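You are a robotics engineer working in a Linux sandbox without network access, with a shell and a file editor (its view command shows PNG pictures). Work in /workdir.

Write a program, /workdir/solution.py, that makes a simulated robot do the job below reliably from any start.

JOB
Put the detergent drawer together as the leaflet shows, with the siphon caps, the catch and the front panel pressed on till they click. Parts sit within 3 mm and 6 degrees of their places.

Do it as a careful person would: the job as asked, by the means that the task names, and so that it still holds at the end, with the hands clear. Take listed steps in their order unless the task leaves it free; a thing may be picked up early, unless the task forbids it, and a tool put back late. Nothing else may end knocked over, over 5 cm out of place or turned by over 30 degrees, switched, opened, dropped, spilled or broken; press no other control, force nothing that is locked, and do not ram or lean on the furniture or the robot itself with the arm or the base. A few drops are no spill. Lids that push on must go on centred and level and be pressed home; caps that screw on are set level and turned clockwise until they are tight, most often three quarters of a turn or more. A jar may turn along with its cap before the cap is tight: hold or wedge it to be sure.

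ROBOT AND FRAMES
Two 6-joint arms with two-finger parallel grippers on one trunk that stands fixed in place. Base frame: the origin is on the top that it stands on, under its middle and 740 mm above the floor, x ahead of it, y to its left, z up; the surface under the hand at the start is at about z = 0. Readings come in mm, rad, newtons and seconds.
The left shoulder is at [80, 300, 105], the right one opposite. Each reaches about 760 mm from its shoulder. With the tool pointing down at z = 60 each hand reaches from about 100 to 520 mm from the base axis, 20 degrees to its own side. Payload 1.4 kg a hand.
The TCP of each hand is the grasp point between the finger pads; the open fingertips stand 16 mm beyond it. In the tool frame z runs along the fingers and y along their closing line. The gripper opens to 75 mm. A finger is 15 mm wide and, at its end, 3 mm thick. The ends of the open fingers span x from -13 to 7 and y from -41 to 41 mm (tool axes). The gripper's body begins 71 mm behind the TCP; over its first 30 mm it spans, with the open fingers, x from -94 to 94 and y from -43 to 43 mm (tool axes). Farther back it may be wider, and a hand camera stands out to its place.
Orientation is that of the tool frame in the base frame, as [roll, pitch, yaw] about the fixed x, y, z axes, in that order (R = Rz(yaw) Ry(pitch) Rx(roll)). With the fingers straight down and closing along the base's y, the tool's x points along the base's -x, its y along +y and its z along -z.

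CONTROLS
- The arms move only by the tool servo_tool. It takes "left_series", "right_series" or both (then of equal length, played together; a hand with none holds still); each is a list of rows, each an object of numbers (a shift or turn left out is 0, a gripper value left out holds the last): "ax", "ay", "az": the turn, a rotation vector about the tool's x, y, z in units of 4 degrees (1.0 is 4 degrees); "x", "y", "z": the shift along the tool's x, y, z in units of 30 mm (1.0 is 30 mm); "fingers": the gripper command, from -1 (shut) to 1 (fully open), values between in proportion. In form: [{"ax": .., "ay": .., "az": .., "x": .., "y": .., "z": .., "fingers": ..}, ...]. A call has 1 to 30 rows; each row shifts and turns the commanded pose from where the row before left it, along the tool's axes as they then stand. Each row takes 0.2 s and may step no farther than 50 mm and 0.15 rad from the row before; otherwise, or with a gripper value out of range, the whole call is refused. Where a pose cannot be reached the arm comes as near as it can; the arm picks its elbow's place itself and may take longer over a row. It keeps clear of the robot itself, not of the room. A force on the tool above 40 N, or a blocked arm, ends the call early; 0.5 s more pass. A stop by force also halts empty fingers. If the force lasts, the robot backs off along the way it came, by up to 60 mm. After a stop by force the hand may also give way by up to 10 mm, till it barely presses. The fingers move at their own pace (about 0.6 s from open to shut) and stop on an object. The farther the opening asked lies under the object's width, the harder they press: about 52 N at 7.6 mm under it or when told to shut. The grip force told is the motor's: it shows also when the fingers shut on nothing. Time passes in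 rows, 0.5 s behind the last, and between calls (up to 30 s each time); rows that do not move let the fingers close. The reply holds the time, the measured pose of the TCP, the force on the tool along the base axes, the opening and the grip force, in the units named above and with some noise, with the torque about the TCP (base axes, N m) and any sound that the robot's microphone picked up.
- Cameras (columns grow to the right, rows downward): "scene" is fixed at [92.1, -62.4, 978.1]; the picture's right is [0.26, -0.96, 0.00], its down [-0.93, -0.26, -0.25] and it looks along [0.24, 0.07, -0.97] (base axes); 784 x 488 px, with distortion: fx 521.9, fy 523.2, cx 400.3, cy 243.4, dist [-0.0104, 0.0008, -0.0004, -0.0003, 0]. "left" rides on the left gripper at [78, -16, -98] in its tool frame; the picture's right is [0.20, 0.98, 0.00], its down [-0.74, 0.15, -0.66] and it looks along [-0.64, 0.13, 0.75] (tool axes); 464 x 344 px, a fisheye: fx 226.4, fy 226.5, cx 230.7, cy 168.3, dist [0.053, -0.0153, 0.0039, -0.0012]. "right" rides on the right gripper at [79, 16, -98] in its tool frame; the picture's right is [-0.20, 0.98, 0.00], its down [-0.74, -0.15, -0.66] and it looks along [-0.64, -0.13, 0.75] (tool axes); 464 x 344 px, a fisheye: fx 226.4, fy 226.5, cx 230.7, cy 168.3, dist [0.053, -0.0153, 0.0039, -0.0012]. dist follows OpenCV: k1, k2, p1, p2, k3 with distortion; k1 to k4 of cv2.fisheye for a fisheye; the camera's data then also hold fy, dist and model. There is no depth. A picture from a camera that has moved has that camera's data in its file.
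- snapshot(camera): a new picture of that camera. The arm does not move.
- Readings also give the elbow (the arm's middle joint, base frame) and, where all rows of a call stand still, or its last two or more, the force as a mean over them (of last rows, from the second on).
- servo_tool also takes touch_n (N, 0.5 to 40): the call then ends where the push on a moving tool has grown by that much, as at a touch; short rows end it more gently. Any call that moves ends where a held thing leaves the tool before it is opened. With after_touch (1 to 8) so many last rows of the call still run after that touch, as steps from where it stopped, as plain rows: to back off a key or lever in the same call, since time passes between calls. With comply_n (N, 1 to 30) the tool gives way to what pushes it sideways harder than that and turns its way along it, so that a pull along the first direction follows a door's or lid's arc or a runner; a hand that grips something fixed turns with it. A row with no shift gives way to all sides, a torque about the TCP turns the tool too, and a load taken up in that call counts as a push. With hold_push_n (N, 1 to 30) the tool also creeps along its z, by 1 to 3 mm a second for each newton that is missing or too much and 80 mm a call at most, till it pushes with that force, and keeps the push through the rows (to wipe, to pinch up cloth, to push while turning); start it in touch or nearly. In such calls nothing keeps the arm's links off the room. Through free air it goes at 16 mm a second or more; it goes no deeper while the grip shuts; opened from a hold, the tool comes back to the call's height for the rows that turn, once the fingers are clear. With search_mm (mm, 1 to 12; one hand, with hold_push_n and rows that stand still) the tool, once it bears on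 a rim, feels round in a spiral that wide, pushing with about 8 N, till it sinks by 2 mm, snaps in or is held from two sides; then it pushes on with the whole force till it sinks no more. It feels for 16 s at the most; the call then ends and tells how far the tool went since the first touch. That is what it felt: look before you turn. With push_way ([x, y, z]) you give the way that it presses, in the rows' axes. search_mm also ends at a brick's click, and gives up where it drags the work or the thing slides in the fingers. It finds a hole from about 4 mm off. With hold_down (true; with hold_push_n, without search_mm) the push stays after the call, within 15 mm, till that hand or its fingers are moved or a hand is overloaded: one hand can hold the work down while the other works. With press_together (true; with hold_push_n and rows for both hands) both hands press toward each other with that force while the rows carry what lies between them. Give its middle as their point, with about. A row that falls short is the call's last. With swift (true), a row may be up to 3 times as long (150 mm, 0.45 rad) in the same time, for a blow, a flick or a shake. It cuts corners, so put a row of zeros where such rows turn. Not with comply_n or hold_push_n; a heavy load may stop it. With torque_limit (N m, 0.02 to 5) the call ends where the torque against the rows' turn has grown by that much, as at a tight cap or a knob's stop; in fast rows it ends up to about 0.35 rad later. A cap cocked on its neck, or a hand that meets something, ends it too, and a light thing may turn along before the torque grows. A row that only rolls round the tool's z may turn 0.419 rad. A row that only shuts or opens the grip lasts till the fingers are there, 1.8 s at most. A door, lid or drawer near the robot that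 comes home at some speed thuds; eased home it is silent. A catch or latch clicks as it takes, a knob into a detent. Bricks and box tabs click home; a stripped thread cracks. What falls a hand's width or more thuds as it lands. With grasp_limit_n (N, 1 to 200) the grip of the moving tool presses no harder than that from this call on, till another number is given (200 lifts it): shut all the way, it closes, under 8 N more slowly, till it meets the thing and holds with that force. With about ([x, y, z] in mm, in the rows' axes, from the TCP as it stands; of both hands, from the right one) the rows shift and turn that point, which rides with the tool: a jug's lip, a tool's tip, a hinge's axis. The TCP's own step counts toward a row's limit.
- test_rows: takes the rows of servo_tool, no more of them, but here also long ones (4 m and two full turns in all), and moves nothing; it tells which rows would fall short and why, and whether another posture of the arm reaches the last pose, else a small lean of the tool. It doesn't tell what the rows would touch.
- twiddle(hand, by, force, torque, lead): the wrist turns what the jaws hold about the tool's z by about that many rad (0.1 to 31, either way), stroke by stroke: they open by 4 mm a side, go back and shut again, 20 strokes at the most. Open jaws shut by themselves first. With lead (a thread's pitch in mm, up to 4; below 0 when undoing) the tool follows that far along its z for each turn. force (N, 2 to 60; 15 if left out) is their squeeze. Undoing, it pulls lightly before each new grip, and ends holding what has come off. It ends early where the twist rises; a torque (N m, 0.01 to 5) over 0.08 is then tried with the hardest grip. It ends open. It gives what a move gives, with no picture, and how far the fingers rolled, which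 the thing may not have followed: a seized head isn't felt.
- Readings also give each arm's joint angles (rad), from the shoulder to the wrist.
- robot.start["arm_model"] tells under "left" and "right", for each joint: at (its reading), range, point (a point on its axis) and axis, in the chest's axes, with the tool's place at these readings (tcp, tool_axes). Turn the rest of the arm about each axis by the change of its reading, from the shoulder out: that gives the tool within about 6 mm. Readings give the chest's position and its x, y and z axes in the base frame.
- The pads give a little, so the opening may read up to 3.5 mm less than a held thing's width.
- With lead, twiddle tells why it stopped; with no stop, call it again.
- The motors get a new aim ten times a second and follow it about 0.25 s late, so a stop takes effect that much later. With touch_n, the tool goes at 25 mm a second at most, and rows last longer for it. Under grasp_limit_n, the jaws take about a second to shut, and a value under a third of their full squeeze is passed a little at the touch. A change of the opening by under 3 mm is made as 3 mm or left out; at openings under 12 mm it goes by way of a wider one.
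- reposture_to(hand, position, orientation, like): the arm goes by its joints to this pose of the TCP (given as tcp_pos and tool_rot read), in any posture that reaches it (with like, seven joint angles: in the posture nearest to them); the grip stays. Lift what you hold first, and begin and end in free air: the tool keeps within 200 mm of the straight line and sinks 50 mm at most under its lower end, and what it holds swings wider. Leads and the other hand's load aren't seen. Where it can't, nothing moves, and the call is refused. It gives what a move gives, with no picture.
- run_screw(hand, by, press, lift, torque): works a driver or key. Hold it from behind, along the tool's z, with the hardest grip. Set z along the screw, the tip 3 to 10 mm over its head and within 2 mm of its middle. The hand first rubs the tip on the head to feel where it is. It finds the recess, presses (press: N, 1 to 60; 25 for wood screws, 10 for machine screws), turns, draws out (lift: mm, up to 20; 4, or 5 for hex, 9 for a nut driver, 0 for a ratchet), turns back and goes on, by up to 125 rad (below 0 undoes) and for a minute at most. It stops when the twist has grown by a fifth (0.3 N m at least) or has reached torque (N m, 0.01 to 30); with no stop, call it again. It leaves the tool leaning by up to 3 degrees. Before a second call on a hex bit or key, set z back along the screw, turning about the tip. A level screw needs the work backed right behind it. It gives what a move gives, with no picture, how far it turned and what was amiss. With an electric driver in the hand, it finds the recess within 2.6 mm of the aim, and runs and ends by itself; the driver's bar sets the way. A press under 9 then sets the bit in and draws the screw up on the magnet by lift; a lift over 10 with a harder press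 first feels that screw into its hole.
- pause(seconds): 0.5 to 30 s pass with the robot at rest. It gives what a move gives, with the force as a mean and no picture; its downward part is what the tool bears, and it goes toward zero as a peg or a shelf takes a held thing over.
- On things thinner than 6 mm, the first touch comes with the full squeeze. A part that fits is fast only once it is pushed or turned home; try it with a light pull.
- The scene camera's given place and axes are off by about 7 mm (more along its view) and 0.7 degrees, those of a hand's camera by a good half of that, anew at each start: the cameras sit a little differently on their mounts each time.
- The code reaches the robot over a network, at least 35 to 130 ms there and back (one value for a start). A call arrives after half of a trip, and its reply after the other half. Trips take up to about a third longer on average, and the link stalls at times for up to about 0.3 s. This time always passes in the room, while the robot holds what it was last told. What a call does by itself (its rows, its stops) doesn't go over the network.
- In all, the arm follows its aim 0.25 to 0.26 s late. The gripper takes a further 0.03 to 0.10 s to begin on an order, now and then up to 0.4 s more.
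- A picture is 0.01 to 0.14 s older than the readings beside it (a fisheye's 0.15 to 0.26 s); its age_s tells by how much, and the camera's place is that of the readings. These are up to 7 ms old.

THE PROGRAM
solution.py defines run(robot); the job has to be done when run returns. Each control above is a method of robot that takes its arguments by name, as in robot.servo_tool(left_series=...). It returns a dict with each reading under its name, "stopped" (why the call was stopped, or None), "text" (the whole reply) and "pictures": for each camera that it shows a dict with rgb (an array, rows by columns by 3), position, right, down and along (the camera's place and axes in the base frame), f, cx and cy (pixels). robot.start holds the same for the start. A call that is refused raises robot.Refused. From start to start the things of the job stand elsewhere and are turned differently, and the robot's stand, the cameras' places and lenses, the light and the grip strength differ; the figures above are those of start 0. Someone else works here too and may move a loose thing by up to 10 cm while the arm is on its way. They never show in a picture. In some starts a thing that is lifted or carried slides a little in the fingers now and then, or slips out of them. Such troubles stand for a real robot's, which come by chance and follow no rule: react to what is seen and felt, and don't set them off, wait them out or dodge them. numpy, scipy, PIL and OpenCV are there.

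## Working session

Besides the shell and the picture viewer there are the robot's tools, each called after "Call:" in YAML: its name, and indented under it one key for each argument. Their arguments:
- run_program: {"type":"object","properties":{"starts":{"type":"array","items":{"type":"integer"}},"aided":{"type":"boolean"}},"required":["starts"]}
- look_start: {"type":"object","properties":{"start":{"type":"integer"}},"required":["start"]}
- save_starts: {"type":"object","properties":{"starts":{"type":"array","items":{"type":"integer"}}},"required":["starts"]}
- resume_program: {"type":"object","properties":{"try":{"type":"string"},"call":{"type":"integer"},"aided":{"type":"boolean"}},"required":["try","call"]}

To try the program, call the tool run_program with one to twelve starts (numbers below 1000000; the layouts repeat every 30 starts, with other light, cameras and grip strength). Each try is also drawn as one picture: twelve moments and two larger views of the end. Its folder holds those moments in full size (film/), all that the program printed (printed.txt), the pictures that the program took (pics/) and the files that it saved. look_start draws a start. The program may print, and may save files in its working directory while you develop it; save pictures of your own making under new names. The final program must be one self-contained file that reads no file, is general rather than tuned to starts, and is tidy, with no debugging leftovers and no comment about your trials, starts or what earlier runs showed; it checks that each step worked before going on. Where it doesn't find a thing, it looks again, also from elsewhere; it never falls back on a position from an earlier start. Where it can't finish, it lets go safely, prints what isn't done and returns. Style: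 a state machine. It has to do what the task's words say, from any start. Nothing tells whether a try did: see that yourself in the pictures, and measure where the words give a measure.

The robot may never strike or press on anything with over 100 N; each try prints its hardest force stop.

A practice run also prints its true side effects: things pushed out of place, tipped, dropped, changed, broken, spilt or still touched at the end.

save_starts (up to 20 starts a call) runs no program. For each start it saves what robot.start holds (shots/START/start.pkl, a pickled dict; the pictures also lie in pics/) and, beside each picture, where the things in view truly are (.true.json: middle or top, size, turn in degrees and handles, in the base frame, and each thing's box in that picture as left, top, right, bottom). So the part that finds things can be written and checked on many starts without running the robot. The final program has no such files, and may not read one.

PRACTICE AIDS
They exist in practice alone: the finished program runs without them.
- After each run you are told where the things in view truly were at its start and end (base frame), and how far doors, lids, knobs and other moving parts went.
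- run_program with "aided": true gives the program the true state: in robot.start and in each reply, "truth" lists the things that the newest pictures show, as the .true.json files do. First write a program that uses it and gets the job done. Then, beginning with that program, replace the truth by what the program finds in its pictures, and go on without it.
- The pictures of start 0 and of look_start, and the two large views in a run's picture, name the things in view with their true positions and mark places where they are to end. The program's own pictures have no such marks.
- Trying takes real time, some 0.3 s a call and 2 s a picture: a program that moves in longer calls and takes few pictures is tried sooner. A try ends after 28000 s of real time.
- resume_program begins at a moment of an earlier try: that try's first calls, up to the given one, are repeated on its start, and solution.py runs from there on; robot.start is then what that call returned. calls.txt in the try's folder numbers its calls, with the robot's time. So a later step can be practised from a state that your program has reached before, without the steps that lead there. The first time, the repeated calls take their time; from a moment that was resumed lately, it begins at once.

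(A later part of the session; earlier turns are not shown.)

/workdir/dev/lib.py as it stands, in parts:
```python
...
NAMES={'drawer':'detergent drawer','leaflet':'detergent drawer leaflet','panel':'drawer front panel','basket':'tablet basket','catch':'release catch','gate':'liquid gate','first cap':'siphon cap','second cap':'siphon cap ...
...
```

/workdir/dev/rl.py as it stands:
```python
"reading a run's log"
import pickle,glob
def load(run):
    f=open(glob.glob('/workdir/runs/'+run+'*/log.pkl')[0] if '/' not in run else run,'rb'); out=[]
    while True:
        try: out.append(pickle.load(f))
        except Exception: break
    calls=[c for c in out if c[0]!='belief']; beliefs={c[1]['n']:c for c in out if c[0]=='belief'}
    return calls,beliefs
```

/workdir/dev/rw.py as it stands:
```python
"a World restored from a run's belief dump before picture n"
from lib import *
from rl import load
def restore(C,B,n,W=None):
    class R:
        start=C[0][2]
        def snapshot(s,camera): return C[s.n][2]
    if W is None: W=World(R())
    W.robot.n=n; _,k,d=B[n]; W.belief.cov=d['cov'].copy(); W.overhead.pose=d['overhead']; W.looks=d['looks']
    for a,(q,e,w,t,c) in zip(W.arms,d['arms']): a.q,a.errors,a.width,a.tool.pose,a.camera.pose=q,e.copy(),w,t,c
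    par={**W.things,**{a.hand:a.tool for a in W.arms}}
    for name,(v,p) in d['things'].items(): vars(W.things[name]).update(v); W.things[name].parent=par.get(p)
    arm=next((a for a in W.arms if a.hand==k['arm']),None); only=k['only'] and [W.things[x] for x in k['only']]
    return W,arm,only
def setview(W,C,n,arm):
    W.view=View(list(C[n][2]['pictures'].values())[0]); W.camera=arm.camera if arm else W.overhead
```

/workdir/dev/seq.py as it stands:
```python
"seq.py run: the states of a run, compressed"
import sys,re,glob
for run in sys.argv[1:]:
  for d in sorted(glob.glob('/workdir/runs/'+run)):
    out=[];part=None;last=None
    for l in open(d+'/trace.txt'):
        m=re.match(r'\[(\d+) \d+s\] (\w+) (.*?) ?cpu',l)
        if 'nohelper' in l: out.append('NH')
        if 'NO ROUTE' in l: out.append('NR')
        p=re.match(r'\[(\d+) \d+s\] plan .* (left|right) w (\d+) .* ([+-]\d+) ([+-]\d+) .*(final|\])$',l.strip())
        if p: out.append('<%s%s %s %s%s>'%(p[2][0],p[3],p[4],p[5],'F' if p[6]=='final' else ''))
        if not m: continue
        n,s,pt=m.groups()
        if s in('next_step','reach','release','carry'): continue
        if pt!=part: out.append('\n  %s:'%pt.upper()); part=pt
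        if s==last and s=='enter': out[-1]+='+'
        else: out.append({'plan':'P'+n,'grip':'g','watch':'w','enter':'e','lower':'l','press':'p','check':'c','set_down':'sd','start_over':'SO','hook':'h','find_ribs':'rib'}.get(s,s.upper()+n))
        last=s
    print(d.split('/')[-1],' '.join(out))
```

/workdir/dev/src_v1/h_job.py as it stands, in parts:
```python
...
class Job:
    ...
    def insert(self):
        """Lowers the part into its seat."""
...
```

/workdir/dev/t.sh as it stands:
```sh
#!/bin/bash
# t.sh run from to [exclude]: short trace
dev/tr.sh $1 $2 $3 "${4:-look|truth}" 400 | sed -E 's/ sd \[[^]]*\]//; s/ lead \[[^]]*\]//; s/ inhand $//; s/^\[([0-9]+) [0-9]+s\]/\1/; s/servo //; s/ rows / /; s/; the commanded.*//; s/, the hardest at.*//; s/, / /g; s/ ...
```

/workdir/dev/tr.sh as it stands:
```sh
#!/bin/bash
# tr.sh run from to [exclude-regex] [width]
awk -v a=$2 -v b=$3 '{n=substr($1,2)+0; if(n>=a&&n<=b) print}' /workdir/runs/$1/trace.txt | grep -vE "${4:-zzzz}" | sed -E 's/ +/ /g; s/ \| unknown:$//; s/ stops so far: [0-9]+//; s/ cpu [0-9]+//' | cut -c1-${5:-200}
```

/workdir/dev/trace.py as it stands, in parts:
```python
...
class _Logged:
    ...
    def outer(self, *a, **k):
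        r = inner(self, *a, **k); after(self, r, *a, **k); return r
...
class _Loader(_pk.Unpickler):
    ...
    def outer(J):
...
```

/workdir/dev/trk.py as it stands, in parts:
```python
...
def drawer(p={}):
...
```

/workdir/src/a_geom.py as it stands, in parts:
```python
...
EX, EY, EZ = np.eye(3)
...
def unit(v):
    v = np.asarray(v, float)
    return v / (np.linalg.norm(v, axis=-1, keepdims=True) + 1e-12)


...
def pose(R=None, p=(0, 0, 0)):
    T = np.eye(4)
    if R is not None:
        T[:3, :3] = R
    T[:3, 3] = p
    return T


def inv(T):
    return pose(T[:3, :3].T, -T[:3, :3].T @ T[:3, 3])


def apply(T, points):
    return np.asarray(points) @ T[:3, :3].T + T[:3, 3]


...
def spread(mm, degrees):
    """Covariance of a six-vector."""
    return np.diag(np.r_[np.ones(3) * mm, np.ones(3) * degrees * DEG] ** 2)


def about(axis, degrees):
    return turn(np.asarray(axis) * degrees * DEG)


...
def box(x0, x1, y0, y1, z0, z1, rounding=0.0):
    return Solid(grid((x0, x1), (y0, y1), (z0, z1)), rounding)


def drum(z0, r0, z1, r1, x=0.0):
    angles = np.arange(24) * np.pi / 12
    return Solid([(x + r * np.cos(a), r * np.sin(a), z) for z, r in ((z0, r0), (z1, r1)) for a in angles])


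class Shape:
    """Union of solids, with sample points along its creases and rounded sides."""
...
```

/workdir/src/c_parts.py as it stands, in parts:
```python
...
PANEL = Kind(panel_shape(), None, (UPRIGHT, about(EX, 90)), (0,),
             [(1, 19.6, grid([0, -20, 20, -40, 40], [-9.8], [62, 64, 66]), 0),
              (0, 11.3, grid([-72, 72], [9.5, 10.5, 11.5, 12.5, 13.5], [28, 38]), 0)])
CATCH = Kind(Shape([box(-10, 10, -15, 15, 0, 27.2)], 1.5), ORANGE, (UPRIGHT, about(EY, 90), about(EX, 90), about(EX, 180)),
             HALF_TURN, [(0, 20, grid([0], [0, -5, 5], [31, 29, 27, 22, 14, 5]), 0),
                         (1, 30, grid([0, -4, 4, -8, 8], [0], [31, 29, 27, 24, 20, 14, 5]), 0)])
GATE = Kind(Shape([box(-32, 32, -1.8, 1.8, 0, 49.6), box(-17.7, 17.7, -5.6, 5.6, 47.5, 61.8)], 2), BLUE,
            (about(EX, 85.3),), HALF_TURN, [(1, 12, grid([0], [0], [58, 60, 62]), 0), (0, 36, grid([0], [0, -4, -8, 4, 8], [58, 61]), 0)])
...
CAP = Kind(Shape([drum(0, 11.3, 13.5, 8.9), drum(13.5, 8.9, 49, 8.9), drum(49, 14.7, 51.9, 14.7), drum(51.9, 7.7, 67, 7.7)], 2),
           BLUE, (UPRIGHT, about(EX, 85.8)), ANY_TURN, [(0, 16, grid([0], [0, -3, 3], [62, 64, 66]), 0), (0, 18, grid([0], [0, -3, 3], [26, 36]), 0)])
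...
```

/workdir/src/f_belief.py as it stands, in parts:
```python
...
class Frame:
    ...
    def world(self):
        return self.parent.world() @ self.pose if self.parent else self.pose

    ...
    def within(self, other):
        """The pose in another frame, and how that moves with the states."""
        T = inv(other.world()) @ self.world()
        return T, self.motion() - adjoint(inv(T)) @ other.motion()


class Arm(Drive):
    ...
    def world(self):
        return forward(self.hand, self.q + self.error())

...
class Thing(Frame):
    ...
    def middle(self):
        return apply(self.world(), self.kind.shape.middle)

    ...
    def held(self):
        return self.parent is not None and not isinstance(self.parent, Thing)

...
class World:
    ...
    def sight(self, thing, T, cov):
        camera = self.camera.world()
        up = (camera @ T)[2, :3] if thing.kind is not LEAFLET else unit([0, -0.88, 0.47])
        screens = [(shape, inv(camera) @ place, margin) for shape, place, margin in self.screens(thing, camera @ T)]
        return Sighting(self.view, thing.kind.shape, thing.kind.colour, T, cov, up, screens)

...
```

View /workdir/start0/pics/000_scene.png

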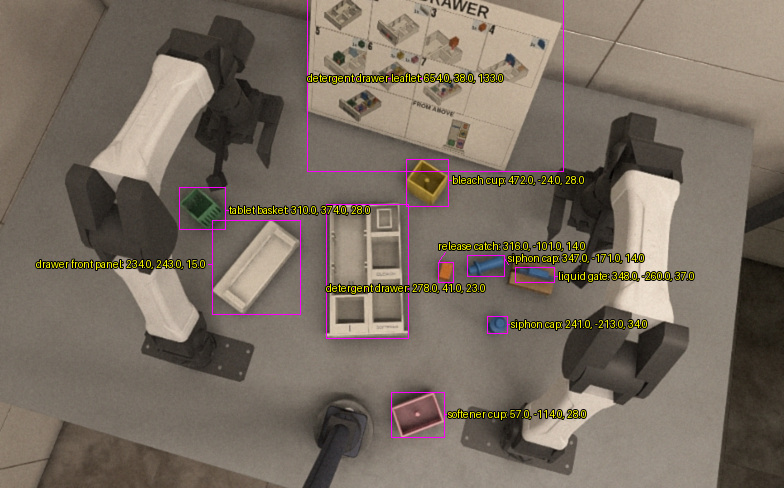

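```bash
cd /workdir; python3 dev/seq.py '017_*' | cut -c1-330
```

```text
017_start120 
  : SURVEY0 SEARCH12 
  PANEL: P12 <l11 +45 -45> g RECOVER15 INSPECT16 P19 <l11 +15 +15> g sd P42 <l11 +45 -45> g sd P64 <l20 -15 -15F> g P77 <l20 +0 +0F> g w NR NH h SO w NR NR NR NH h l p c 
  CATCH: P124 rib P126 <l20 -15 -15F> g w e+++ l p c 
  GATE: P175 <r12 -30 -30F> g w NH e++++++ l c 
  BASKET: P246 <l50 +0 +0F> P249 <l50 +0 +0F> P251 <l50 +0 +0F> g w e l c 
  BLEACH CUP: P288 <l50 +30 +30F> g P301 <r60 -30 -30F> g w NH e l c 
  SOFTENER CUP: P328 <r50 -15 -15F> g w e l c 
  FIRST CAP: P365 <r16 +15 +15F> g w e+ l p c 
  SECOND CAP: P419 <r18 +4 +4> g sd P445 <r16 -41 +45F> g w e l p c FINISH484
017_start121 
  : SURVEY0 SEARCH12 
  PANEL: P12 <r20 -45 -45F> INSPECT14 P16 SEARCH16 P18 <l11 +15 +15> g sd P39 <l11 +45 -45> g sd P63 <l20 +0 +0F> g w NH h SO w NH h SO w h l p c 
  CATCH: P128 rib P130 <r20 -15 -15F> g w e+++ l p c 
  GATE: P192 <r12 -30 -30F> g w e l SO w e l SO w e+++ l c 
  BASKET: P277 <l46 -30 -30F> INSPECT280 P282 <l46 -30 -30F> g w e+ l c 
  BLEACH CUP: P314 <l50 -15 -15F> g RECOVER328 LOSE328 SEARCH329 P334 <l50 -15 -15F> P336 INSPECT336 P338 INSPECT338 P340 INSPECT340 P342 INSPECT342 P344 INSPECT344 P346 INSPECT346 P348 INSPECT348 P350 INSPECT350 P352 INSPECT352 P354 INSPECT354 P356 INSPECT356 P358 INSPECT358 P360 GIVE_UP360 
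  SOFTENER CUP: P360 <r50 +0 +0F> g w e SO w e SO w e SO w e SO w e SO w e SO w e SO w e SO w e SO w e SO w e SO w e SO PUT_AWAY615 sd P629 <r50 -15 -15F> g w e l c 
  FIRST CAP: GIVE_UP670 
  SECOND CAP: P670 <r18 +16 +4> g P684 <r18 +16 +4> g P697 <r18 +16 +4> g P710 <r18 +16 +4> g P723 <r18 +16 +4> g P736 <r18 +16 +4> g P749 <r18 +16 +4> g P762 <r18 +16 +4> g P775 <r18 +16 +4> g P788 <r18 +16 +4> g P801 <r18 +16 +4> g P814 <r18 +16 +4> g P827 <r18 +16 +4> g P840 <r18 +16 +4> g sd P868 GIVE_UP868 FINISH868
017_start122 
  : SURVEY0 SEARCH12 
  PANEL: P12 <l11 +15 +15> g sd P38 <l11 +45 -45> g sd P60 <l20 +0 +0F> g w h l p c 
  CATCH: P102 rib P104 <l30 -45 +45F> g w e+ SO w e+++ RECOVER197 SO w e++ SO PUT_AWAY243 LOWER_HERE243
017_start123 
  : SURVEY0 SEARCH12 
  PANEL: P12 <l11 +15 +15> g sd P33 <l11 +45 -45> g sd P55 <l20 -15 -15F> g P67 <l20 -30 -30F> g RECOVER75 INSPECT76 P79 SEARCH79 P93 SEARCH93 P107 SEARCH107 P122 GIVE_UP122 
  CATCH: P122 rib P124 <r30 +30 +30F> g P132 rib P134 <l30 -45 -45F> g w e SO w e SO w e l p c 
  GATE: P214 <r12 +30 +30F> g w e l c 
  BASKET: P251 SEARCH251 P254 <l46 -15 -15F> g w e l c 
  BLEACH CUP: P288 <l60 -15 -15F> g w e l c 
  SOFTENER CUP: P324 <r50 -15 -15F> g w e+ l c 
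  FIRST CAP: P374 <l16 -41 +45F> g PUT_AWAY389 sd P400 <r16 +30 +30F> g P415 <r16 +30 +30F> g w e l p c 
  SECOND CAP: P451 <r16 -41 +45F> g w e+ l p RECOVER502 SO w e l p RECOVER531 SO w e l p RECOVER551 SO PUT_AWAY552 sd P565 <r16 +15 +15F> g w e l p c FINISH604
017_start124 
  : SURVEY0 SEARCH12 
  PANEL: P12 <l11 +15 +15> g sd P36 <l11 +45 -45> g sd P59 <l20 +0 +0F> g w h SO w h l p c 
  CATCH: P116 rib P118 <r30 -30 -30> g sd P144 rib P146 <l30 -45 +45F> g w e l SO w e l SO w e+++ SO w e+ SO PUT_AWAY261 sd P276 rib P278 <l30 +30 +30F> g P290 <l30 +15 +15F> g w e l p c 
  GATE: P329 <r12 -30 -30F> g w e l c 
  BASKET: P365 <l46 +15 +15F> g w e SO w e l c 
  BLEACH CUP: P416 <l50 -15 -15F> g P431 <l50 -15 -15F> g w e l c 
  SOFTENER CUP: P466 <r50 +15 +15F> g w e l c 
  FIRST CAP: P499 <r18 -4 -4> g sd P525 <r16 -41 +45F> g w e l p c 
  SECOND CAP: P564 <r16 +30 +30F> INSPECT567 P569 <r16 +30 +30F> g w e l p c FINISH607
017_start125 
  : SURVEY0 SEARCH12 
  PANEL: P12 <l11 +15 +15> g sd P34 <l11 +45 -45> g sd P58 <l20 +0 +0F> g w NH h SO w h SO w h SO w NH h l p c 
  CATCH: P144 rib P146 <l20 -15 -15F> g w e l p c 
  GATE: P181 <r12 -30 -30F> g w NH e l c 
  BASKET: P213 <l50 +0 +0F> g w e l c 
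  BLEACH CUP: P248 <l60 +0 +0F> g w e l c 
  SOFTENER CUP: P278 <r50 +15 +15F> g w e++ l c P333 <l50 -1 +0F> g w e++ l c 
  FIRST CAP: P380 <l16 +15 +15F> g w e SO w e l p c 
  SECOND CAP: P439 <l16 +15 +15F> g w e+ SO w e l p c FINISH503
017_start126 
  : SURVEY0 SEARCH12 
  PANEL: P12 <l20 +15 +15F> g P23 <l20 +0 +0F> g P34 <l20 +0 +0F> g w h SO w h SO w h SO w h SO w h SO PUT_AWAY159 sd P173 <l20 +15 +15F> g w h SO w h SO w h SO w h SO PUT_AWAY282 sd P296 <r20 -15 -15F> g P310 <l20 +15 +15F> g w h l p c 
  CATCH: P354 rib P358 <l30 +0 +0F> g w e l p c 
  GATE: P391 <l12 -30 -30F> g w e l c 
  BASKET: P421 <l50 -15 -15F> P424 <l46 -15 -15F> P426 <l50 -15 -15F> g w e l c 
  BLEACH CUP: P460 <l60 +0 +0F> g w e l c 
  SOFTENER CUP: P500 <r50 +30 +30F> g w NH e l SO w NH e l SO w NH e l SO w NH e l SO PUT_AWAY562 sd P576 <l50 +0 +0F> g w e l c 
  FIRST CAP: P611 <l18 +16 +4> g sd P636 <r16 -41 +46F> g w e SO w e l p c 
  SECOND CAP: P697 <l16 +15 +15F> INSPECT700 P702 <l16 +15 +15F> INSPECT704 P706 <l16 +15 +14F> g P717 <l16 +15 +15F> g w e+ l p c FINISH762
017_start127 
  : SURVEY0 SEARCH12 
  PANEL: P12 <l11 +15 +15> g sd P37 <l11 +45 -45> g sd P61 <l20 +0 +0F> g P72 <l20 -15 -15F> g RECOVER81 SO w h SO w h SO w h l p c 
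  CATCH: P152 rib P160 <l30 -45 +45> g sd P183 rib P185 <r30 +0 +0> g P199 rib P201 <r30 +0 +0> g sd P228 rib P234 <l30 -45 +45> g sd P257 rib P259 <r20 +15 +15F> g w NH e SO w e SO w NH e SO w NH e SO w e SO w e l SO w e SO w NH e SO w NH e SO w e SO PUT_AWAY433 sd P447 rib P449 <r30 -15 -15F> g w NH e SO w e SO w e SO w NH e S
  GATE: P552 <r12 -30 -30F> g w e l c 
  BASKET: P589 <l50 +0 +0F> g w e l SO w e l c 
  BLEACH CUP: P640 <l50 -15 -15F> g w e l c 
  SOFTENER CUP: P667 <r3 -15 -15F> g w e+++ l c 
  FIRST CAP: P723 <r16 +30 +30F> g P738 <r16 +30 +30F> g P750 <r16 +30 +30F> g P763 <l16 +30 +29F> g w e SO w NH e l p c 
  SECOND CAP: P816 <r16 +15 +14F> g P831 <r16 +15 +14F> g w e SO w NH e l p c FINISH877
017_start128 
  : SURVEY0 SEARCH12 
  PANEL: P12 <l11 +45 -45> g RECOVER22 LOSE22 SEARCH23 P26 <l11 +45 -45> g sd P49 <r20 +0 +0F> g P63 <r20 +0 +0F> g P76 <r20 +0 +0F> g P89 <r20 +0 +0F> g w NH h l p c 
  CATCH: P129 rib P131 <r30 +15 +15F> g P144 <r30 +15 +15F> g w e SO w e SO w e SO w e SO w e SO w e SO w e SO w e SO w e SO w e SO w e SO w e SO PUT_AWAY395 sd P413 rib P415 <r30 +15 +15F> g P428 <r30 +15 +15F> g P441 <r30 +0 +0F> g P454 <r30 +0 +0F> g P467 <r30 +15 +15F> g P480 <r30 +15 +15F> g P493 <r30 +15 +15F> g P506 <r30 
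  GATE: P532 <r12 -15 -15F> g P545 <r12 -15 -15F> g P558 <r12 -14 -15F> g P571 <r12 -14 -15F> g P584 <r12 -14 -15F> g P597 <r12 -14 -15F> g P610 <r12 -14 -15F> g P623 <r12 -14 -15F> g P636 <r12 -14 -15F> g P649 <r12 -14 -15F> g P662 <r12 -14 -15F> g P675 <r12 -14 -15F> g P688 <r12 -14 -15F> g P701 <r12 -14 -15F> g P714 GIVE_UP71
  BASKET: P714 <r46 +30 +30F> g P728 <r46 +30 +30F> g P741 <r46 +30 +30F> g P756 <r50 -30 -30F> g w e SO w e SO w e SO w e SO w e SO w e SO w e SO w e SO w e SO w e SO w e SO w e SO PUT_AWAY1010 sd P1028 <r46 +0 +0F> g P1041 <r46 +0 +0F> g P1054 <r46 +0 +0F> g P1067 <r46 +0 +0F> g P1080 <r46 +0 +0F> g P1093 <r46 +0 +0F> g P1106 
  BLEACH CUP: P1145 <r60 +0 +0F> g P1158 <r60 +0 +0F> g P1171 <r60 +0 +0F> g P1184 <r60 +0 +0F> g P1197 <r60 +0 +0F> g P1210 <r60 +0 +0F> g
017_start129 
  : SURVEY0 SEARCH12 
  PANEL: P12 <l11 +15 +15> g sd P33 <l11 +45 -45> g sd P57 <l20 -15 -15F> g w NH h l p c 
  CATCH: P91 rib P93 <r20 -15 -15F> g w e++++++ l p c 
  GATE: P191 <r12 -30 -30F> g w e l c 
  BASKET: P226 <l50 +15 +15F> g w e+ l c 
  BLEACH CUP: P266 <l60 -15 -15F> g w e l c 
  SOFTENER CUP: P304 <l50 -30 -30F> g w e l c 
  FIRST CAP: P341 <r16 +15 +15F> g w e+ l SO w e l p c 
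  SECOND CAP: P399 <r16 +15 +15F> g w e l p c FINISH439
017_start130 
  : SURVEY0 SEARCH12 
  PANEL: P18 <l20 +0 +0F> g P30 <l20 -15 -15F> g P41 <l20 -30 -30F> g w h SO w h l p c 
  CATCH: P97 rib P103 <r30 -15 -15> g sd P126 rib P128 <r30 -45 +45> g sd P152 rib P154 <r20 -15 -15F> g w e++ l p c 
  GATE: P196 <r12 -30 -30F> g w e+ l c 
  BASKET: P238 <l46 +0 +0F> g w e l c 
  BLEACH CUP: P271 <l60 -15 -15F> g w NH e+ l c 
  SOFTENER CUP: P301 <r50 +0 +0F> g w e l c P337 <l50 +15 +15F> g w e++++ l c P413 <l50 +15 +15F> g w e l c 
  FIRST CAP: P451 <r18 -4 -4> g PUT_AWAY466 LOWER_HERE466
017_start131 
  : SURVEY0 SEARCH12 
  PANEL: P12 <l11 +15 +15> g sd P35 <l11 +45 -45> g sd P61 <l20 -15 -15F> g P71 <l20 -30 -30F> g w h l p c 
  CATCH: P106 rib P108 <r30 +15 +15F> g w e l SO w e l p RECOVER162 SO w e l p RECOVER183 SO w e SO PUT_AWAY206 sd P218 rib P220 <r30 +30 +30F> g w e+ l SO w e++ l p c 
  GATE: P309 <r36 -33 -30F> g w RECOVER326 SO w e+ l c 
  BASKET: P368 <l46 -15 -15F> g w e SO w e SO w e SO w e SO w e SO w e SO w e SO w e SO w e SO w e SO w e SO w e SO PUT_AWAY608 sd P626 <l50 -15 -15F> g P639 <l50 -15 -15F> g P652 <l50 -15 -15F> g P665 <l50 -15 -15F> g P678 <l50 -15 -15F> g P691 <l50 -15 -15F> g P704 <l50 -15 -15F> g P717 <l50 -15 -15F> g P730 <l50 -15 -15F> g P
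  BLEACH CUP: P782 <l50 -30 -30F> g P795 <l60 -30 -30F> g w e SO w e SO w e SO w e SO w e SO w e SO w e SO w e SO w e SO w e SO w e SO w e SO PUT_AWAY1001 RECOVER1004 SO PUT_AWAY1005 sd P1019 <r60 +30 +30F> g w e l c 
  SOFTENER CUP: P1054 <r50 -30 -30F> g w
```

```bash
cd /workdir; cat dev/bias.py dev/bias2.py dev/lib.py dev/crop.py dev/ov.py dev/catchcrop.py; python3 - <<'E'
import sys; sys.path.insert(0,'dev')
from rl import load
C,B=load('017_start120')
for c in C[:30]:
    if c[0]=='snapshot':
        print({k:v for k,v in list(c[2]['pictures'].values())[0].items() if k!='rgb'}); print(c[2]['text']); print(c[2]['truth'][:12]); break
E
```

```text
"depth bias of each kind's sighting, against the truth, in pictures that show the drawer well"
from rw import *
out=[]
for run in sys.argv[2:]:
    C,B=load(run); W=None; ns=sorted(n for n in B if B[n][1]['arm'] and n<len(C))
    ns=[n for n in ns][::2]
    for n in ns:
        nxt=[m for m in B if m>n]
        W,arm,only=restore(C,B,n,W); tr=C[n][2].get('truth',[])
        d=[x for x in tr if x['name']=='detergent drawer']
        if not d or not W.drawer.known: continue
        setview(W,C,n,arm)
        T,sl=W.drawer.within(W.camera); s=W.sight(W.drawer,T,sl@W.belief.cov@sl.T+spread(1,.5))
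        if s.score<.8 or s.seen<.5: continue
        s=W.sight(W.drawer,s.pose,spread(1,.5))
        D=W.drawer.world(); yaw=np.degrees(np.arctan2(D[1,0],D[0,0]))
        cam=pose(about(EZ,d[0]['yaw']),np.r_[d[0]['centre'][:2],0])@inv(s.pose); fix=s.pose@inv(T)
        for name,t in W.things.items():
            c=[x for x in tr if x['name']==NAMES.get(name,name)]
            if not t.known or not c or t.kind in(DRAWER,LEAFLET): continue
            G=t.within(W.camera)[0]; G=G if t.parent is arm.tool else fix@G
            dist=np.linalg.norm(apply(G,t.kind.shape.middle))
            if dist>330: continue
            p=W.sight(t,G,spread(2,1.5))
            if p.score<.55 or p.seen<.35: continue
            ray=unit(inv(p.pose)[:3,3]-t.kind.shape.middle); cov=spread(1,1.5); cov[:3,:3]+=np.outer(ray,ray)*(dist/25)**2
            for _ in range(2): p=W.sight(t,p.pose,cov*.999)
            if p.score<.55: continue
            m=apply(p.pose,t.kind.shape.middle); x=min(c,key=lambda x:np.linalg.norm(apply(cam,m)-x['centre'])); true=apply(inv(cam),x['centre'])
            if np.linalg.norm(m-true)>25: continue
            out.append(dict(run=run,n=n,name=name,own=t.parent is arm.tool,held=t.held(),fitted=t.fitted,dist=dist,depth=np.linalg.norm(m)-np.linalg.norm(true),side=np.linalg.norm(np.cross(unit(true),m-true)),score=p.score,seen=p.seen,ray=ray,tilt=x['tilt']))
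pickle.dump(out,open(sys.argv[1],'wb'))
import pickle,sys,numpy as np
R=sum((pickle.load(open(f,'rb')) for f in sys.argv[1:]),[])
for k in ('panel','catch','gate','basket','bleach','softener','cap'):
    for label,f in(('own',lambda r:r['own']),('helper',lambda r:r['held'] and not r['own']),('table',lambda r:not r['held'] and not r['fitted']),('fitted',lambda r:r['fitted'])):
        S=[r for r in R if k in r['name'] and f(r)]
        if len(S)>3:
            d=np.array([r['depth'] for r in S]); print('%-9s %-7s n %3d dist %3.0f depth err med %5.1f q25 %5.1f q75 %5.1f  pct %5.2f side %.1f'%(k,label,len(S),np.median([r['dist'] for r in S]),np.median(d),*np.percentile(d,[25,75]),np.median([100*r['depth']/r['dist'] for r in S]),np.median([r['side'] for r in S])))
import pickle,time,sys,json,glob,os
for f in sorted(glob.glob('/workdir/src/*.py')): exec(compile(open(f).read(),f,'exec'))
np.set_printoptions(linewidth=200,suppress=True,precision=2)
from sheet import sheet
def overlay(W,z=2):
    v=W.view; im=cv2.resize(v.rgb[:,:,::-1],None,fx=z,fy=z,interpolation=cv2.INTER_CUBIC)
    for t in W.known():
        T=t.within(W.camera)[0]
        try: o=Outline(v,t.kind.shape,t.kind.colour,T,t.world()[2,:3],[(a,inv(W.camera.world())@b,c) for a,b,c in W.screens(t,t.world())])
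        except Exception as e: continue
        for u in o.uv: cv2.circle(im,tuple(int(a) for a in((u+.5)*z-.5)*16),10,(0,255,0) if W.seen(t) else (0,0,255),-1,cv2.LINE_AA,4)
    return im[::-1,::-1].copy() if v.fisheye else im
NAMES={'drawer':'detergent drawer','leaflet':'detergent drawer leaflet','panel':'drawer front panel','basket':'tablet basket','catch':'release catch','gate':'liquid gate','first cap':'siphon cap','second cap':'siphon cap'}
def versus(W,truth):
    out=[]
    for n,t in W.things.items():
        c=[x for x in truth if x['name']==NAMES.get(n,n)]
        if not t.known: out.append(n+':?'); continue
        if not c: continue
        m=t.middle(); x=min(c,key=lambda x:np.linalg.norm(m-x['centre'])); tilt=np.degrees(np.arccos(np.clip(t.world()[2,2],-1,1)))
        out.append(f"{n}:{np.linalg.norm((m-x['centre'])[:2]):.0f}"+('' if abs(tilt-x['tilt'])<10 else ' TILT')+f"({t.score:.2f}{'*' if W.seen(t) else ''})")
    return ' '.join(out)
"crop.py run zoom n:x0,y0,x1,y1 ...: enlarged raw crops, in the coordinates of the overlays"
import sys,cv2,numpy as np
sys.path.insert(0,'/workdir/dev')
from rl import load
C,B=load(sys.argv[1]); z=float(sys.argv[2]); ims=[]
for a in sys.argv[3:]:
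    n,_,b=a.partition(':'); p=list(C[int(n)][2]['pictures'].values())[0]; im=p['rgb'][:,:,::-1]
    if p['model']=='fisheye': im=im[::-1,::-1]
    if b: x0,y0,x1,y1=[int(v)//2 for v in b.split(',')]; im=im[y0:y1,x0:x1]
    im=cv2.resize(im,None,fx=z,fy=z,interpolation=cv2.INTER_CUBIC); cv2.putText(im,n,(5,22),0,.8,(0,255,255),2); ims.append(im)
rows=[[]]
for im in ims:
    if sum(i.shape[1] for i in rows[-1])+im.shape[1]>1900 and rows[-1]: rows.append([])
    rows[-1].append(im)
R=[np.hstack([np.pad(i,((0,max(j.shape[0] for j in r)-i.shape[0]),(0,0),(0,0))) for i in r]) for r in rows]
cv2.imwrite('/workdir/view/a.png',np.vstack([np.pad(r,((0,0),(0,max(j.shape[1] for j in R)-r.shape[1]),(0,0))) for r in R]))
"ov.py run n n n ...: overlays side by side"
import sys,glob,cv2,numpy as np
d=glob.glob('/workdir/runs/'+sys.argv[1])[0]; ims=[cv2.imread('%s/ov/%04d.jpg'%(d,int(n))) for n in sys.argv[2:]]
ims=[cv2.resize(i,(928,688)) if i.shape[1]!=928 else i for i in ims]
n=2 if len(ims)<5 else 3
while len(ims)%n: ims.append(ims[0]*0)
im=np.vstack([np.hstack(ims[i:i+n]) for i in range(0,len(ims),n)])
if n==3: im=cv2.resize(im,None,fx=2/3,fy=2/3,interpolation=cv2.INTER_AREA)
cv2.imwrite('/workdir/view/a.png',im)
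"enlarged crops round the orange blob in all hand pictures of some runs"
import sys,glob,cv2,numpy as np,json
sys.path.insert(0,'/workdir/dev')
from lib import *
ims=[]
for a in sys.argv[1:]:
    run,lo,hi=a.split(':')
    for f in sorted(glob.glob('/workdir/runs/%s/pics/*t.png'%run)):
        n=int(os.path.basename(f).split('_')[0])
        if not int(lo)<=n<=int(hi): continue
        im=cv2.imread(f); p=json.load(open(f[:-3]+'json')); p['rgb']=im[:,:,::-1]
        try: v=View(p)
        except Exception as e: print(f,e,list(p)); break
        m=(v.share(ORANGE)>.5).astype(np.uint8); k,lab,st,c=cv2.connectedComponentsWithStats(m)
        if k<2: continue
        j=1+st[1:,4].argmax()
        if st[j,4]<int(os.environ.get("MIN",500)): continue
        cr=cv2.getRectSubPix(im,(76,76),tuple(c[j].round()+.5))[::-1,::-1]; cr=cv2.resize(cr,None,fx=4,fy=4,interpolation=cv2.INTER_CUBIC)
        cr=np.clip(cr*(200/np.percentile(cr[100:200,100:200,2],90)),0,255).astype(np.uint8)
        cv2.putText(cr,'%s %d'%(run[-4:],n),(5,20),0,.6,(0,255,255),2); ims.append(cr)
ims=ims[::max(1,len(ims)//24)][:24]
while len(ims)%6: ims.append(ims[0]*0)
cv2.imwrite('/workdir/view/a.png',np.vstack([np.hstack(ims[i:i+6]) for i in range(0,len(ims),6)]))
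{'position': array([-51.1, 432.8, 836.5]), 'right': array([-0.7739, -0.6333,  0.    ]), 'down': array([-0.508 ,  0.6208, -0.5972]), 'along': array([ 0.3782, -0.4622, -0.8021]), 'f': 518.6, 'cx': 400.3, 'cy': 243.4, 'fy': 520.0, 'dist': array([-0.0104,  0.0008, -0.0004, -0.0003,  0.    ]), 'model': 'radial', 'age_s': 0.092}
taken
[{'name': 'detergent drawer', 'centre': [278.0, 41.0, 23.0], 'size': [144.0, 240.0, 46.0], 'yaw': -73.0, 'tilt': 0, 'foot_top_z': [0.0, 46.0]}, {'name': 'softener cup', 'centre': [57.0, -114.0, 28.0], 'size': [50.0, 76.0, 56.0], 'yaw': -145.0, 'tilt': 0, 'foot_top_z': [0.0, 56.0]}, {'name': 'bleach cup', 'centre': [472.0, -24.0, 28.0], 'size': [50.0, 60.0, 56.0], 'yaw': -19.0, 'tilt': 0, 'foot_top_z': [0.0, 56.0]}, {'name': 'tablet basket', 'centre': [310.0, 374.0, 28.0], 'size': [50.0, 46.0, 56.0], 'yaw': 64.0, 'tilt': 0, 'foot_top_z': [0.0, 56.0]}, {'name': 'liquid gate', 'centre': [348.0, -260.0, 37.0], 'size': [64.0, 12.0, 62.0], 'yaw': -90.0, 'tilt': 3, 'foot_top_z': [6.0, 68.0]}, {'name': 'siphon cap', 'centre': [241.0, -213.0, 34.0], 'size': [30.0, 30.0, 67.0], 'yaw': -108.0, 'tilt': 0, 'foot_top_z': [0.0, 67.0]}, {'name': 'siphon cap', 'centre': [347.0, -171.0, 14.0], 'size': [30.0, 30.0, 67.0], 'yaw': -56.0, 'tilt': 86, 'foot_top_z': [-3.0, 31.0]}, {'name': 'release catch', 'centre': [316.0, -101.0, 14.0], 'size': [20.0, 30.0, 28.0], 'yaw': -91.0, 'tilt': 0, 'foot_top_z': [0.0, 28.0]}, {'name': 'drawer front panel', 'centre': [234.0, 243.0, 15.0], 'size': [170.0, 29.0, 72.0], 'yaw': 159.0, 'tilt': 90, 'foot_top_z': [0.0, 29.0]}]
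```

```bash
cd /workdir/dev; cat > bias3.py <<'E'
"bias3.py out.pkl runs: depth bias for candidate models"
from rw import *
import copy
exec(open('cands.py').read())
out=[]
for run in sys.argv[2:]:
    C,B=load(run); W=None; ns=sorted(n for n in B if B[n][1]['arm'] and n<len(C)); count={}
    for n in ns:
        W,arm,only=restore(C,B,n,W); tr=C[n][2].get('truth',[])
        d=[x for x in tr if x['name']=='detergent drawer']
        if not d or not W.drawer.known: continue
        def role(t): return 'own' if t.parent is arm.tool else 'helper' if t.held() else 'fitted' if t.fitted else 'table'
        cam0=(arm.camera).world()
        want=[t for t in W.things.values() if t.known and t.kind in CANDS and np.linalg.norm(t.middle()-cam0[:3,3])<330 and (only is None or t in only) and count.get((t.name,role(t)),0)<5]
        if not want: continue
        setview(W,C,n,arm)
        T,sl=W.drawer.within(W.camera); s=W.sight(W.drawer,T,sl@W.belief.cov@sl.T+spread(1,.5))
        if s.score<.75 or s.seen<.4: continue
        s=W.sight(W.drawer,s.pose,spread(1,.5))
        cam=pose(about(EZ,d[0]['yaw']),np.r_[d[0]['centre'][:2],0])@inv(s.pose); fix=s.pose@inv(T)
        for t in want:
            c=[x for x in tr if x['name']==NAMES.get(t.name,t.name)]
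            if not c: continue
            G=t.within(W.camera)[0]; G=G if t.parent is arm.tool else fix@G
            dist=np.linalg.norm(apply(G,t.kind.shape.middle)); kind=t.kind
            p0=W.sight(t,G,spread(2,1.5))
            if p0.score<.5 or p0.seen<.3: continue
            count[t.name,role(t)]=count.get((t.name,role(t)),0)+1
            ray=unit(inv(p0.pose)[:3,3]-kind.shape.middle); cov=spread(1,1.5); cov[:3,:3]+=np.outer(ray,ray)*(dist/25)**2
            for label,shape in CANDS[kind].items():
                t.kind=copy.copy(kind); t.kind.shape=shape; p=p0
                for _ in range(2): p=W.sight(t,p.pose,cov*.999)
                t.kind=kind
                if p.score<.45: continue
                m=apply(p.pose,MID[kind]); x=min(c,key=lambda x:np.linalg.norm(apply(cam,m)-x['centre'])); true=apply(inv(cam),x['centre'])
                if np.linalg.norm(m-true)>25: continue
                out.append(dict(run=run,n=n,name=t.name.split()[-1],label=label,role=role(t),dist=dist,depth=np.linalg.norm(m)-np.linalg.norm(true),err=apply(cam,m)-x['centre'],side=np.linalg.norm(np.cross(unit(true),m-true)),score=p.score,seen=p.seen,ray=ray,tilt=x['tilt']))
pickle.dump(out,open(sys.argv[1],'wb'))
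E
cat > bias4.py <<'E'
import pickle,sys,numpy as np
R=sum((pickle.load(open(f,'rb')) for f in sys.argv[1:]),[])
for k,l in dict.fromkeys((r['name'],r['label']) for r in sorted(R,key=lambda r:r['name'])):
    s='%-6s %-14s'%(k,l)
    for role in('own','helper','table','fitted'):
        S=[r for r in R if (r['name'],r['label'],r['role'])==(k,l,role)]
        if len(S)>3:
            d=np.array([100*r['depth']/r['dist'] for r in S]); s+=' | %s n%d %+.1f%% ±%.1f sc %.2f'%(role[:3],len(S),np.median(d),np.subtract(*np.percentile(d,[75,25]))/1.35,np.mean([r['score'] for r in S]))
    print(s)
E
cat > cands.py <<'E'
def catch(h,r,dx=0,dy=0): return Shape([box(-10+dx,10-dx,-15+dy,15-dy,0,h,r)],1.5)
def gate(t,r1,r2,z0=47.5,a=17.7,b=5.6): return Shape([box(-32,32,-t,t,0,49.6,r1),box(-a,a,-b,b,z0,61.8,r2)],2)
CANDS={CATCH:{'now':CATCH.shape,'27.2 r1':catch(27.2,1),'27.2 r1.5':catch(27.2,1.5),'28 r1.5':catch(28,1.5),'26.5 r1':catch(26.5,1),'27.2 r2':catch(27.2,2)},
       GATE:{'now':GATE.shape,'r.5 r1':gate(1.8,.5,1),'r1 r1.5':gate(1.8,1,1.5),'r1 r2 big':gate(2,1,2,a=18,b=6)}}
MID={CATCH:np.array([0,0,14.]),GATE:np.array([0,0,31.]),CAP:np.array([0,0,33.5]),PANEL:np.array([0,-5.1,36])}
E
(python3 bias3.py /tmp/b1.pkl 017_start120 017_start121 017_start122 017_start123 017_start124 017_start125 & python3 bias3.py /tmp/b2.pkl 017_start126 017_start127 017_start129 017_start130 017_start131; wait); python3 bias4.py /tmp/b1.pkl /tmp/b2.pkl; MIN=1500 python3 catchcrop.py 017_start120:120:175 017_start126:354:391 017_start129:91:150 017_start125:144:181
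```

```text
catch  now            | own n49 +2.6% ±1.3 sc 0.77 | hel n45 +1.4% ±1.4 sc 0.74 | tab n40 +2.0% ±1.6 sc 0.82 | fit n31 +2.8% ±1.3 sc 0.82
catch  27.2 r1        | own n49 +0.6% ±1.2 sc 0.77 | hel n45 -0.2% ±1.1 sc 0.71 | tab n40 +0.6% ±1.5 sc 0.82 | fit n31 +0.9% ±0.6 sc 0.82
catch  27.2 r1.5      | own n49 -0.3% ±0.9 sc 0.80 | hel n45 -0.8% ±0.8 sc 0.75 | tab n40 -0.5% ±1.0 sc 0.85 | fit n31 +0.2% ±0.6 sc 0.86
catch  28 r1.5        | own n49 +0.9% ±0.9 sc 0.81 | hel n45 -0.0% ±0.7 sc 0.77 | tab n40 +0.5% ±0.8 sc 0.86 | fit n31 +0.6% ±0.6 sc 0.86
catch  26.5 r1        | own n49 -0.3% ±1.4 sc 0.76 | hel n43 -1.0% ±1.2 sc 0.69 | tab n40 -0.5% ±1.4 sc 0.80 | fit n31 +0.7% ±0.6 sc 0.81
catch  27.2 r2        | own n49 -1.2% ±1.0 sc 0.79 | hel n45 -1.4% ±0.9 sc 0.74 | tab n40 -1.3% ±1.1 sc 0.84 | fit n31 -0.5% ±0.8 sc 0.82
gate   now            | own n42 +1.2% ±0.8 sc 0.70 | hel n30 +1.1% ±0.4 sc 0.72 | fit n39 +2.2% ±0.8 sc 0.70
gate   r.5 r1         | own n41 +0.5% ±0.7 sc 0.69 | hel n30 +0.6% ±0.3 sc 0.72 | fit n39 +0.8% ±1.0 sc 0.68
gate   r1 r1.5        | own n41 +0.1% ±0.7 sc 0.74 | hel n30 +0.1% ±0.3 sc 0.75 | fit n39 +0.1% ±0.9 sc 0.70
gate   r1 r2 big      | own n42 +0.4% ±0.8 sc 0.75 | hel n30 +0.4% ±0.3 sc 0.75 | fit n39 +1.1% ±0.8 sc 0.72
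```

View /workdir/view/a.png

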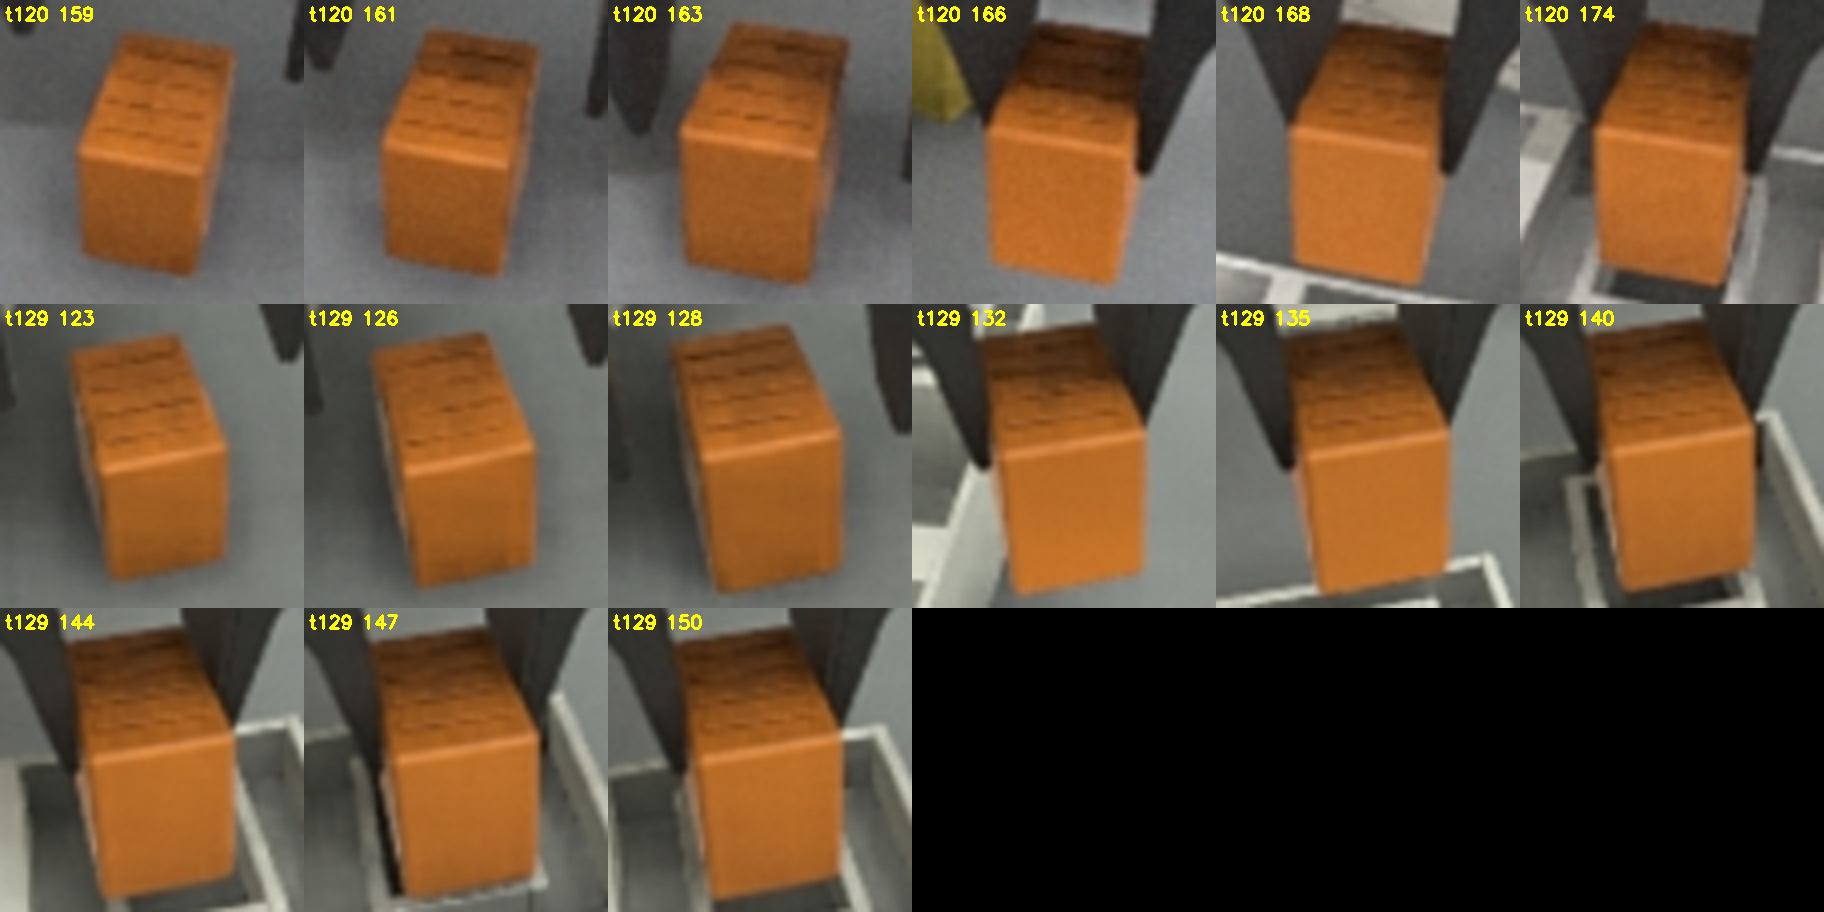

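```bash
cd /workdir/dev; cat > cands.py <<'E'
def cap(rf=14.7,rk=7.7,rb=8.9,rs=11.3,z0=49,z1=51.9,top=67): return Shape([drum(0,rs,13.5,rb),drum(13.5,rb,z0,rb),drum(z0,rf,z1,rf),drum(z1,rk,top,rk)],2)
def panel(r=2,t=19.6,L=85,H=72,lip=(46.3,51.4),hk=45.6):
    hooks = [box(s * x0, s * x1, y0, 9.4, 0, hk) for s in (-1, 1) for x0, x1, y0 in ((72.8, 77.7, 0), (66.4, 72.8, 5.2))]
    return Shape([box(-L, L, -t, 0, 0, H, r), box(-59.6, 59.6, 0, 4.8, *lip)] + hooks)
CANDS={CAP:{'now':CAP.shape,'rf15':cap(15),'rf15 rk8':cap(15,8),'rk8':cap(14.7,8),'15 8 9':cap(15,8,9.1),'15 8 z':cap(15,8,8.9,11.3,48.5,52)},
       PANEL:{'now':PANEL.shape,'r3':panel(3),'r4':panel(4),'r3 t20':panel(3,20),'r2 t19':panel(2,19),'lip54':panel(lip=(46.3,54))}}
MID={CATCH:np.array([0,0,14.]),GATE:np.array([0,0,31.]),CAP:np.array([0,0,33.5]),PANEL:np.array([0,-5.1,36])}
E
(python3 bias3.py /tmp/b1.pkl 017_start120 017_start121 017_start122 017_start123 017_start124 017_start125 & python3 bias3.py /tmp/b2.pkl 017_start126 017_start127 017_start129 017_start130 017_start131; wait); python3 bias4.py /tmp/b1.pkl /tmp/b2.pkl; cd ..; dev/t.sh 017_start125 56 72 'truth|servo' 150
```

```text
cap    now            | own n48 -1.5% ±0.9 sc 0.65 | hel n29 -1.9% ±1.0 sc 0.60 | tab n49 +0.2% ±1.0 sc 0.75 | fit n10 -2.5% ±0.7 sc 0.75
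cap    rf15           | own n48 +0.1% ±1.0 sc 0.65 | hel n29 -1.2% ±1.0 sc 0.59 | tab n49 +1.0% ±0.9 sc 0.75 | fit n10 -0.7% ±0.6 sc 0.76
cap    rf15 rk8       | own n48 +0.3% ±1.1 sc 0.65 | hel n29 -1.0% ±0.8 sc 0.60 | tab n49 +1.2% ±1.0 sc 0.74 | fit n10 -0.7% ±0.7 sc 0.73
cap    rk8            | own n47 -1.1% ±1.4 sc 0.65 | hel n29 -1.7% ±0.7 sc 0.60 | tab n49 +0.5% ±1.1 sc 0.73 | fit n10 -2.5% ±0.7 sc 0.71
cap    15 8 9         | own n48 +0.2% ±1.1 sc 0.65 | hel n29 -0.7% ±1.0 sc 0.61 | tab n49 +1.4% ±1.1 sc 0.74 | fit n10 -0.8% ±0.7 sc 0.73
cap    15 8 z         | own n48 +0.4% ±1.1 sc 0.65 | hel n29 -0.6% ±0.7 sc 0.60 | tab n49 +1.5% ±1.1 sc 0.73 | fit n10 -0.7% ±0.7 sc 0.73
panel  now            | own n34 -0.6% ±2.1 sc 0.65 | hel n11 +0.1% ±0.4 sc 0.64 | tab n31 +0.6% ±0.6 sc 0.76 | fit n21 +0.9% ±2.0 sc 0.74
panel  r3             | own n35 -1.0% ±2.1 sc 0.64 | hel n11 -0.4% ±0.4 sc 0.63 | tab n31 +0.1% ±0.5 sc 0.75 | fit n23 +0.2% ±1.3 sc 0.72
panel  r4             | own n35 -1.4% ±2.4 sc 0.63 | hel n11 -1.0% ±0.2 sc 0.61 | tab n31 -0.3% ±0.4 sc 0.74 | fit n20 -0.2% ±1.4 sc 0.69
panel  r3 t20         | own n37 -0.7% ±1.4 sc 0.64 | hel n11 -0.2% ±0.2 sc 0.64 | tab n31 +0.4% ±0.5 sc 0.74 | fit n22 +0.8% ±1.7 sc 0.72
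panel  r2 t19         | own n34 -0.8% ±2.5 sc 0.66 | hel n11 -0.5% ±0.5 sc 0.63 | tab n31 +0.0% ±0.7 sc 0.76 | fit n21 +0.5% ±1.6 sc 0.70
panel  lip54          | own n37 -0.8% ±1.9 sc 0.59 | hel n10 +0.2% ±0.4 sc 0.64 | tab n31 +0.6% ±0.5 sc 0.68 | fit n26 +0.8% ±1.7 sc 0.70
56 glide short by [-3.4 -0.7 -1.6]
58 look left drawer:0.64/79%/x3 panel:0.76/100%/x3
58 plan panel
58 plan panel left w 20 pad [0. -10. 64.] +0 +0 [264. 280. 36.] final
58 reach panel
60 look left drawer:0.97/49%/x2 panel:0.60/81%/x91 basket:0.75/92%/x3 leaflet:0.99/21%/x7
60 grip panel
63 look left drawer:0.97/42%/x7 panel:0.68/91%/x5
63 off 0.68 [-0.29 -0.31 23.8 ] [0.22 1.11 0.87]
64 glide short by [0.2 0.2 0.4]
64 sink to 0.3 got -0.1
65 look left drawer:0.96/35%/x2 panel:0.77/91%/x3
65 off 0.80 [-0.7 -0.08 0.09] [0.23 0.39 -0.24]
67 carry panel
68 look left drawer:0.96/54%/x4 panel:0.57/52%/x7
70 look left drawer:0.89/80%/x20 panel:0.53/55%/x3 softener:0.94/32%/x6
70 watch panel
71 nohelper
71 hook panel
72 glide short by [0. 1.1 -2.3] vs seat [-8.75 -3.26 69.93 0.29 -6.45 -0.32]
```

```bash
cd /workdir; python3 dev/crop.py 017_start125 3 60:200,60,800,620 70:200,60,800,620; cp view/a.png view/b.png; python3 dev/ov.py 017_start125 60 70
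```

```text
(no output)
```

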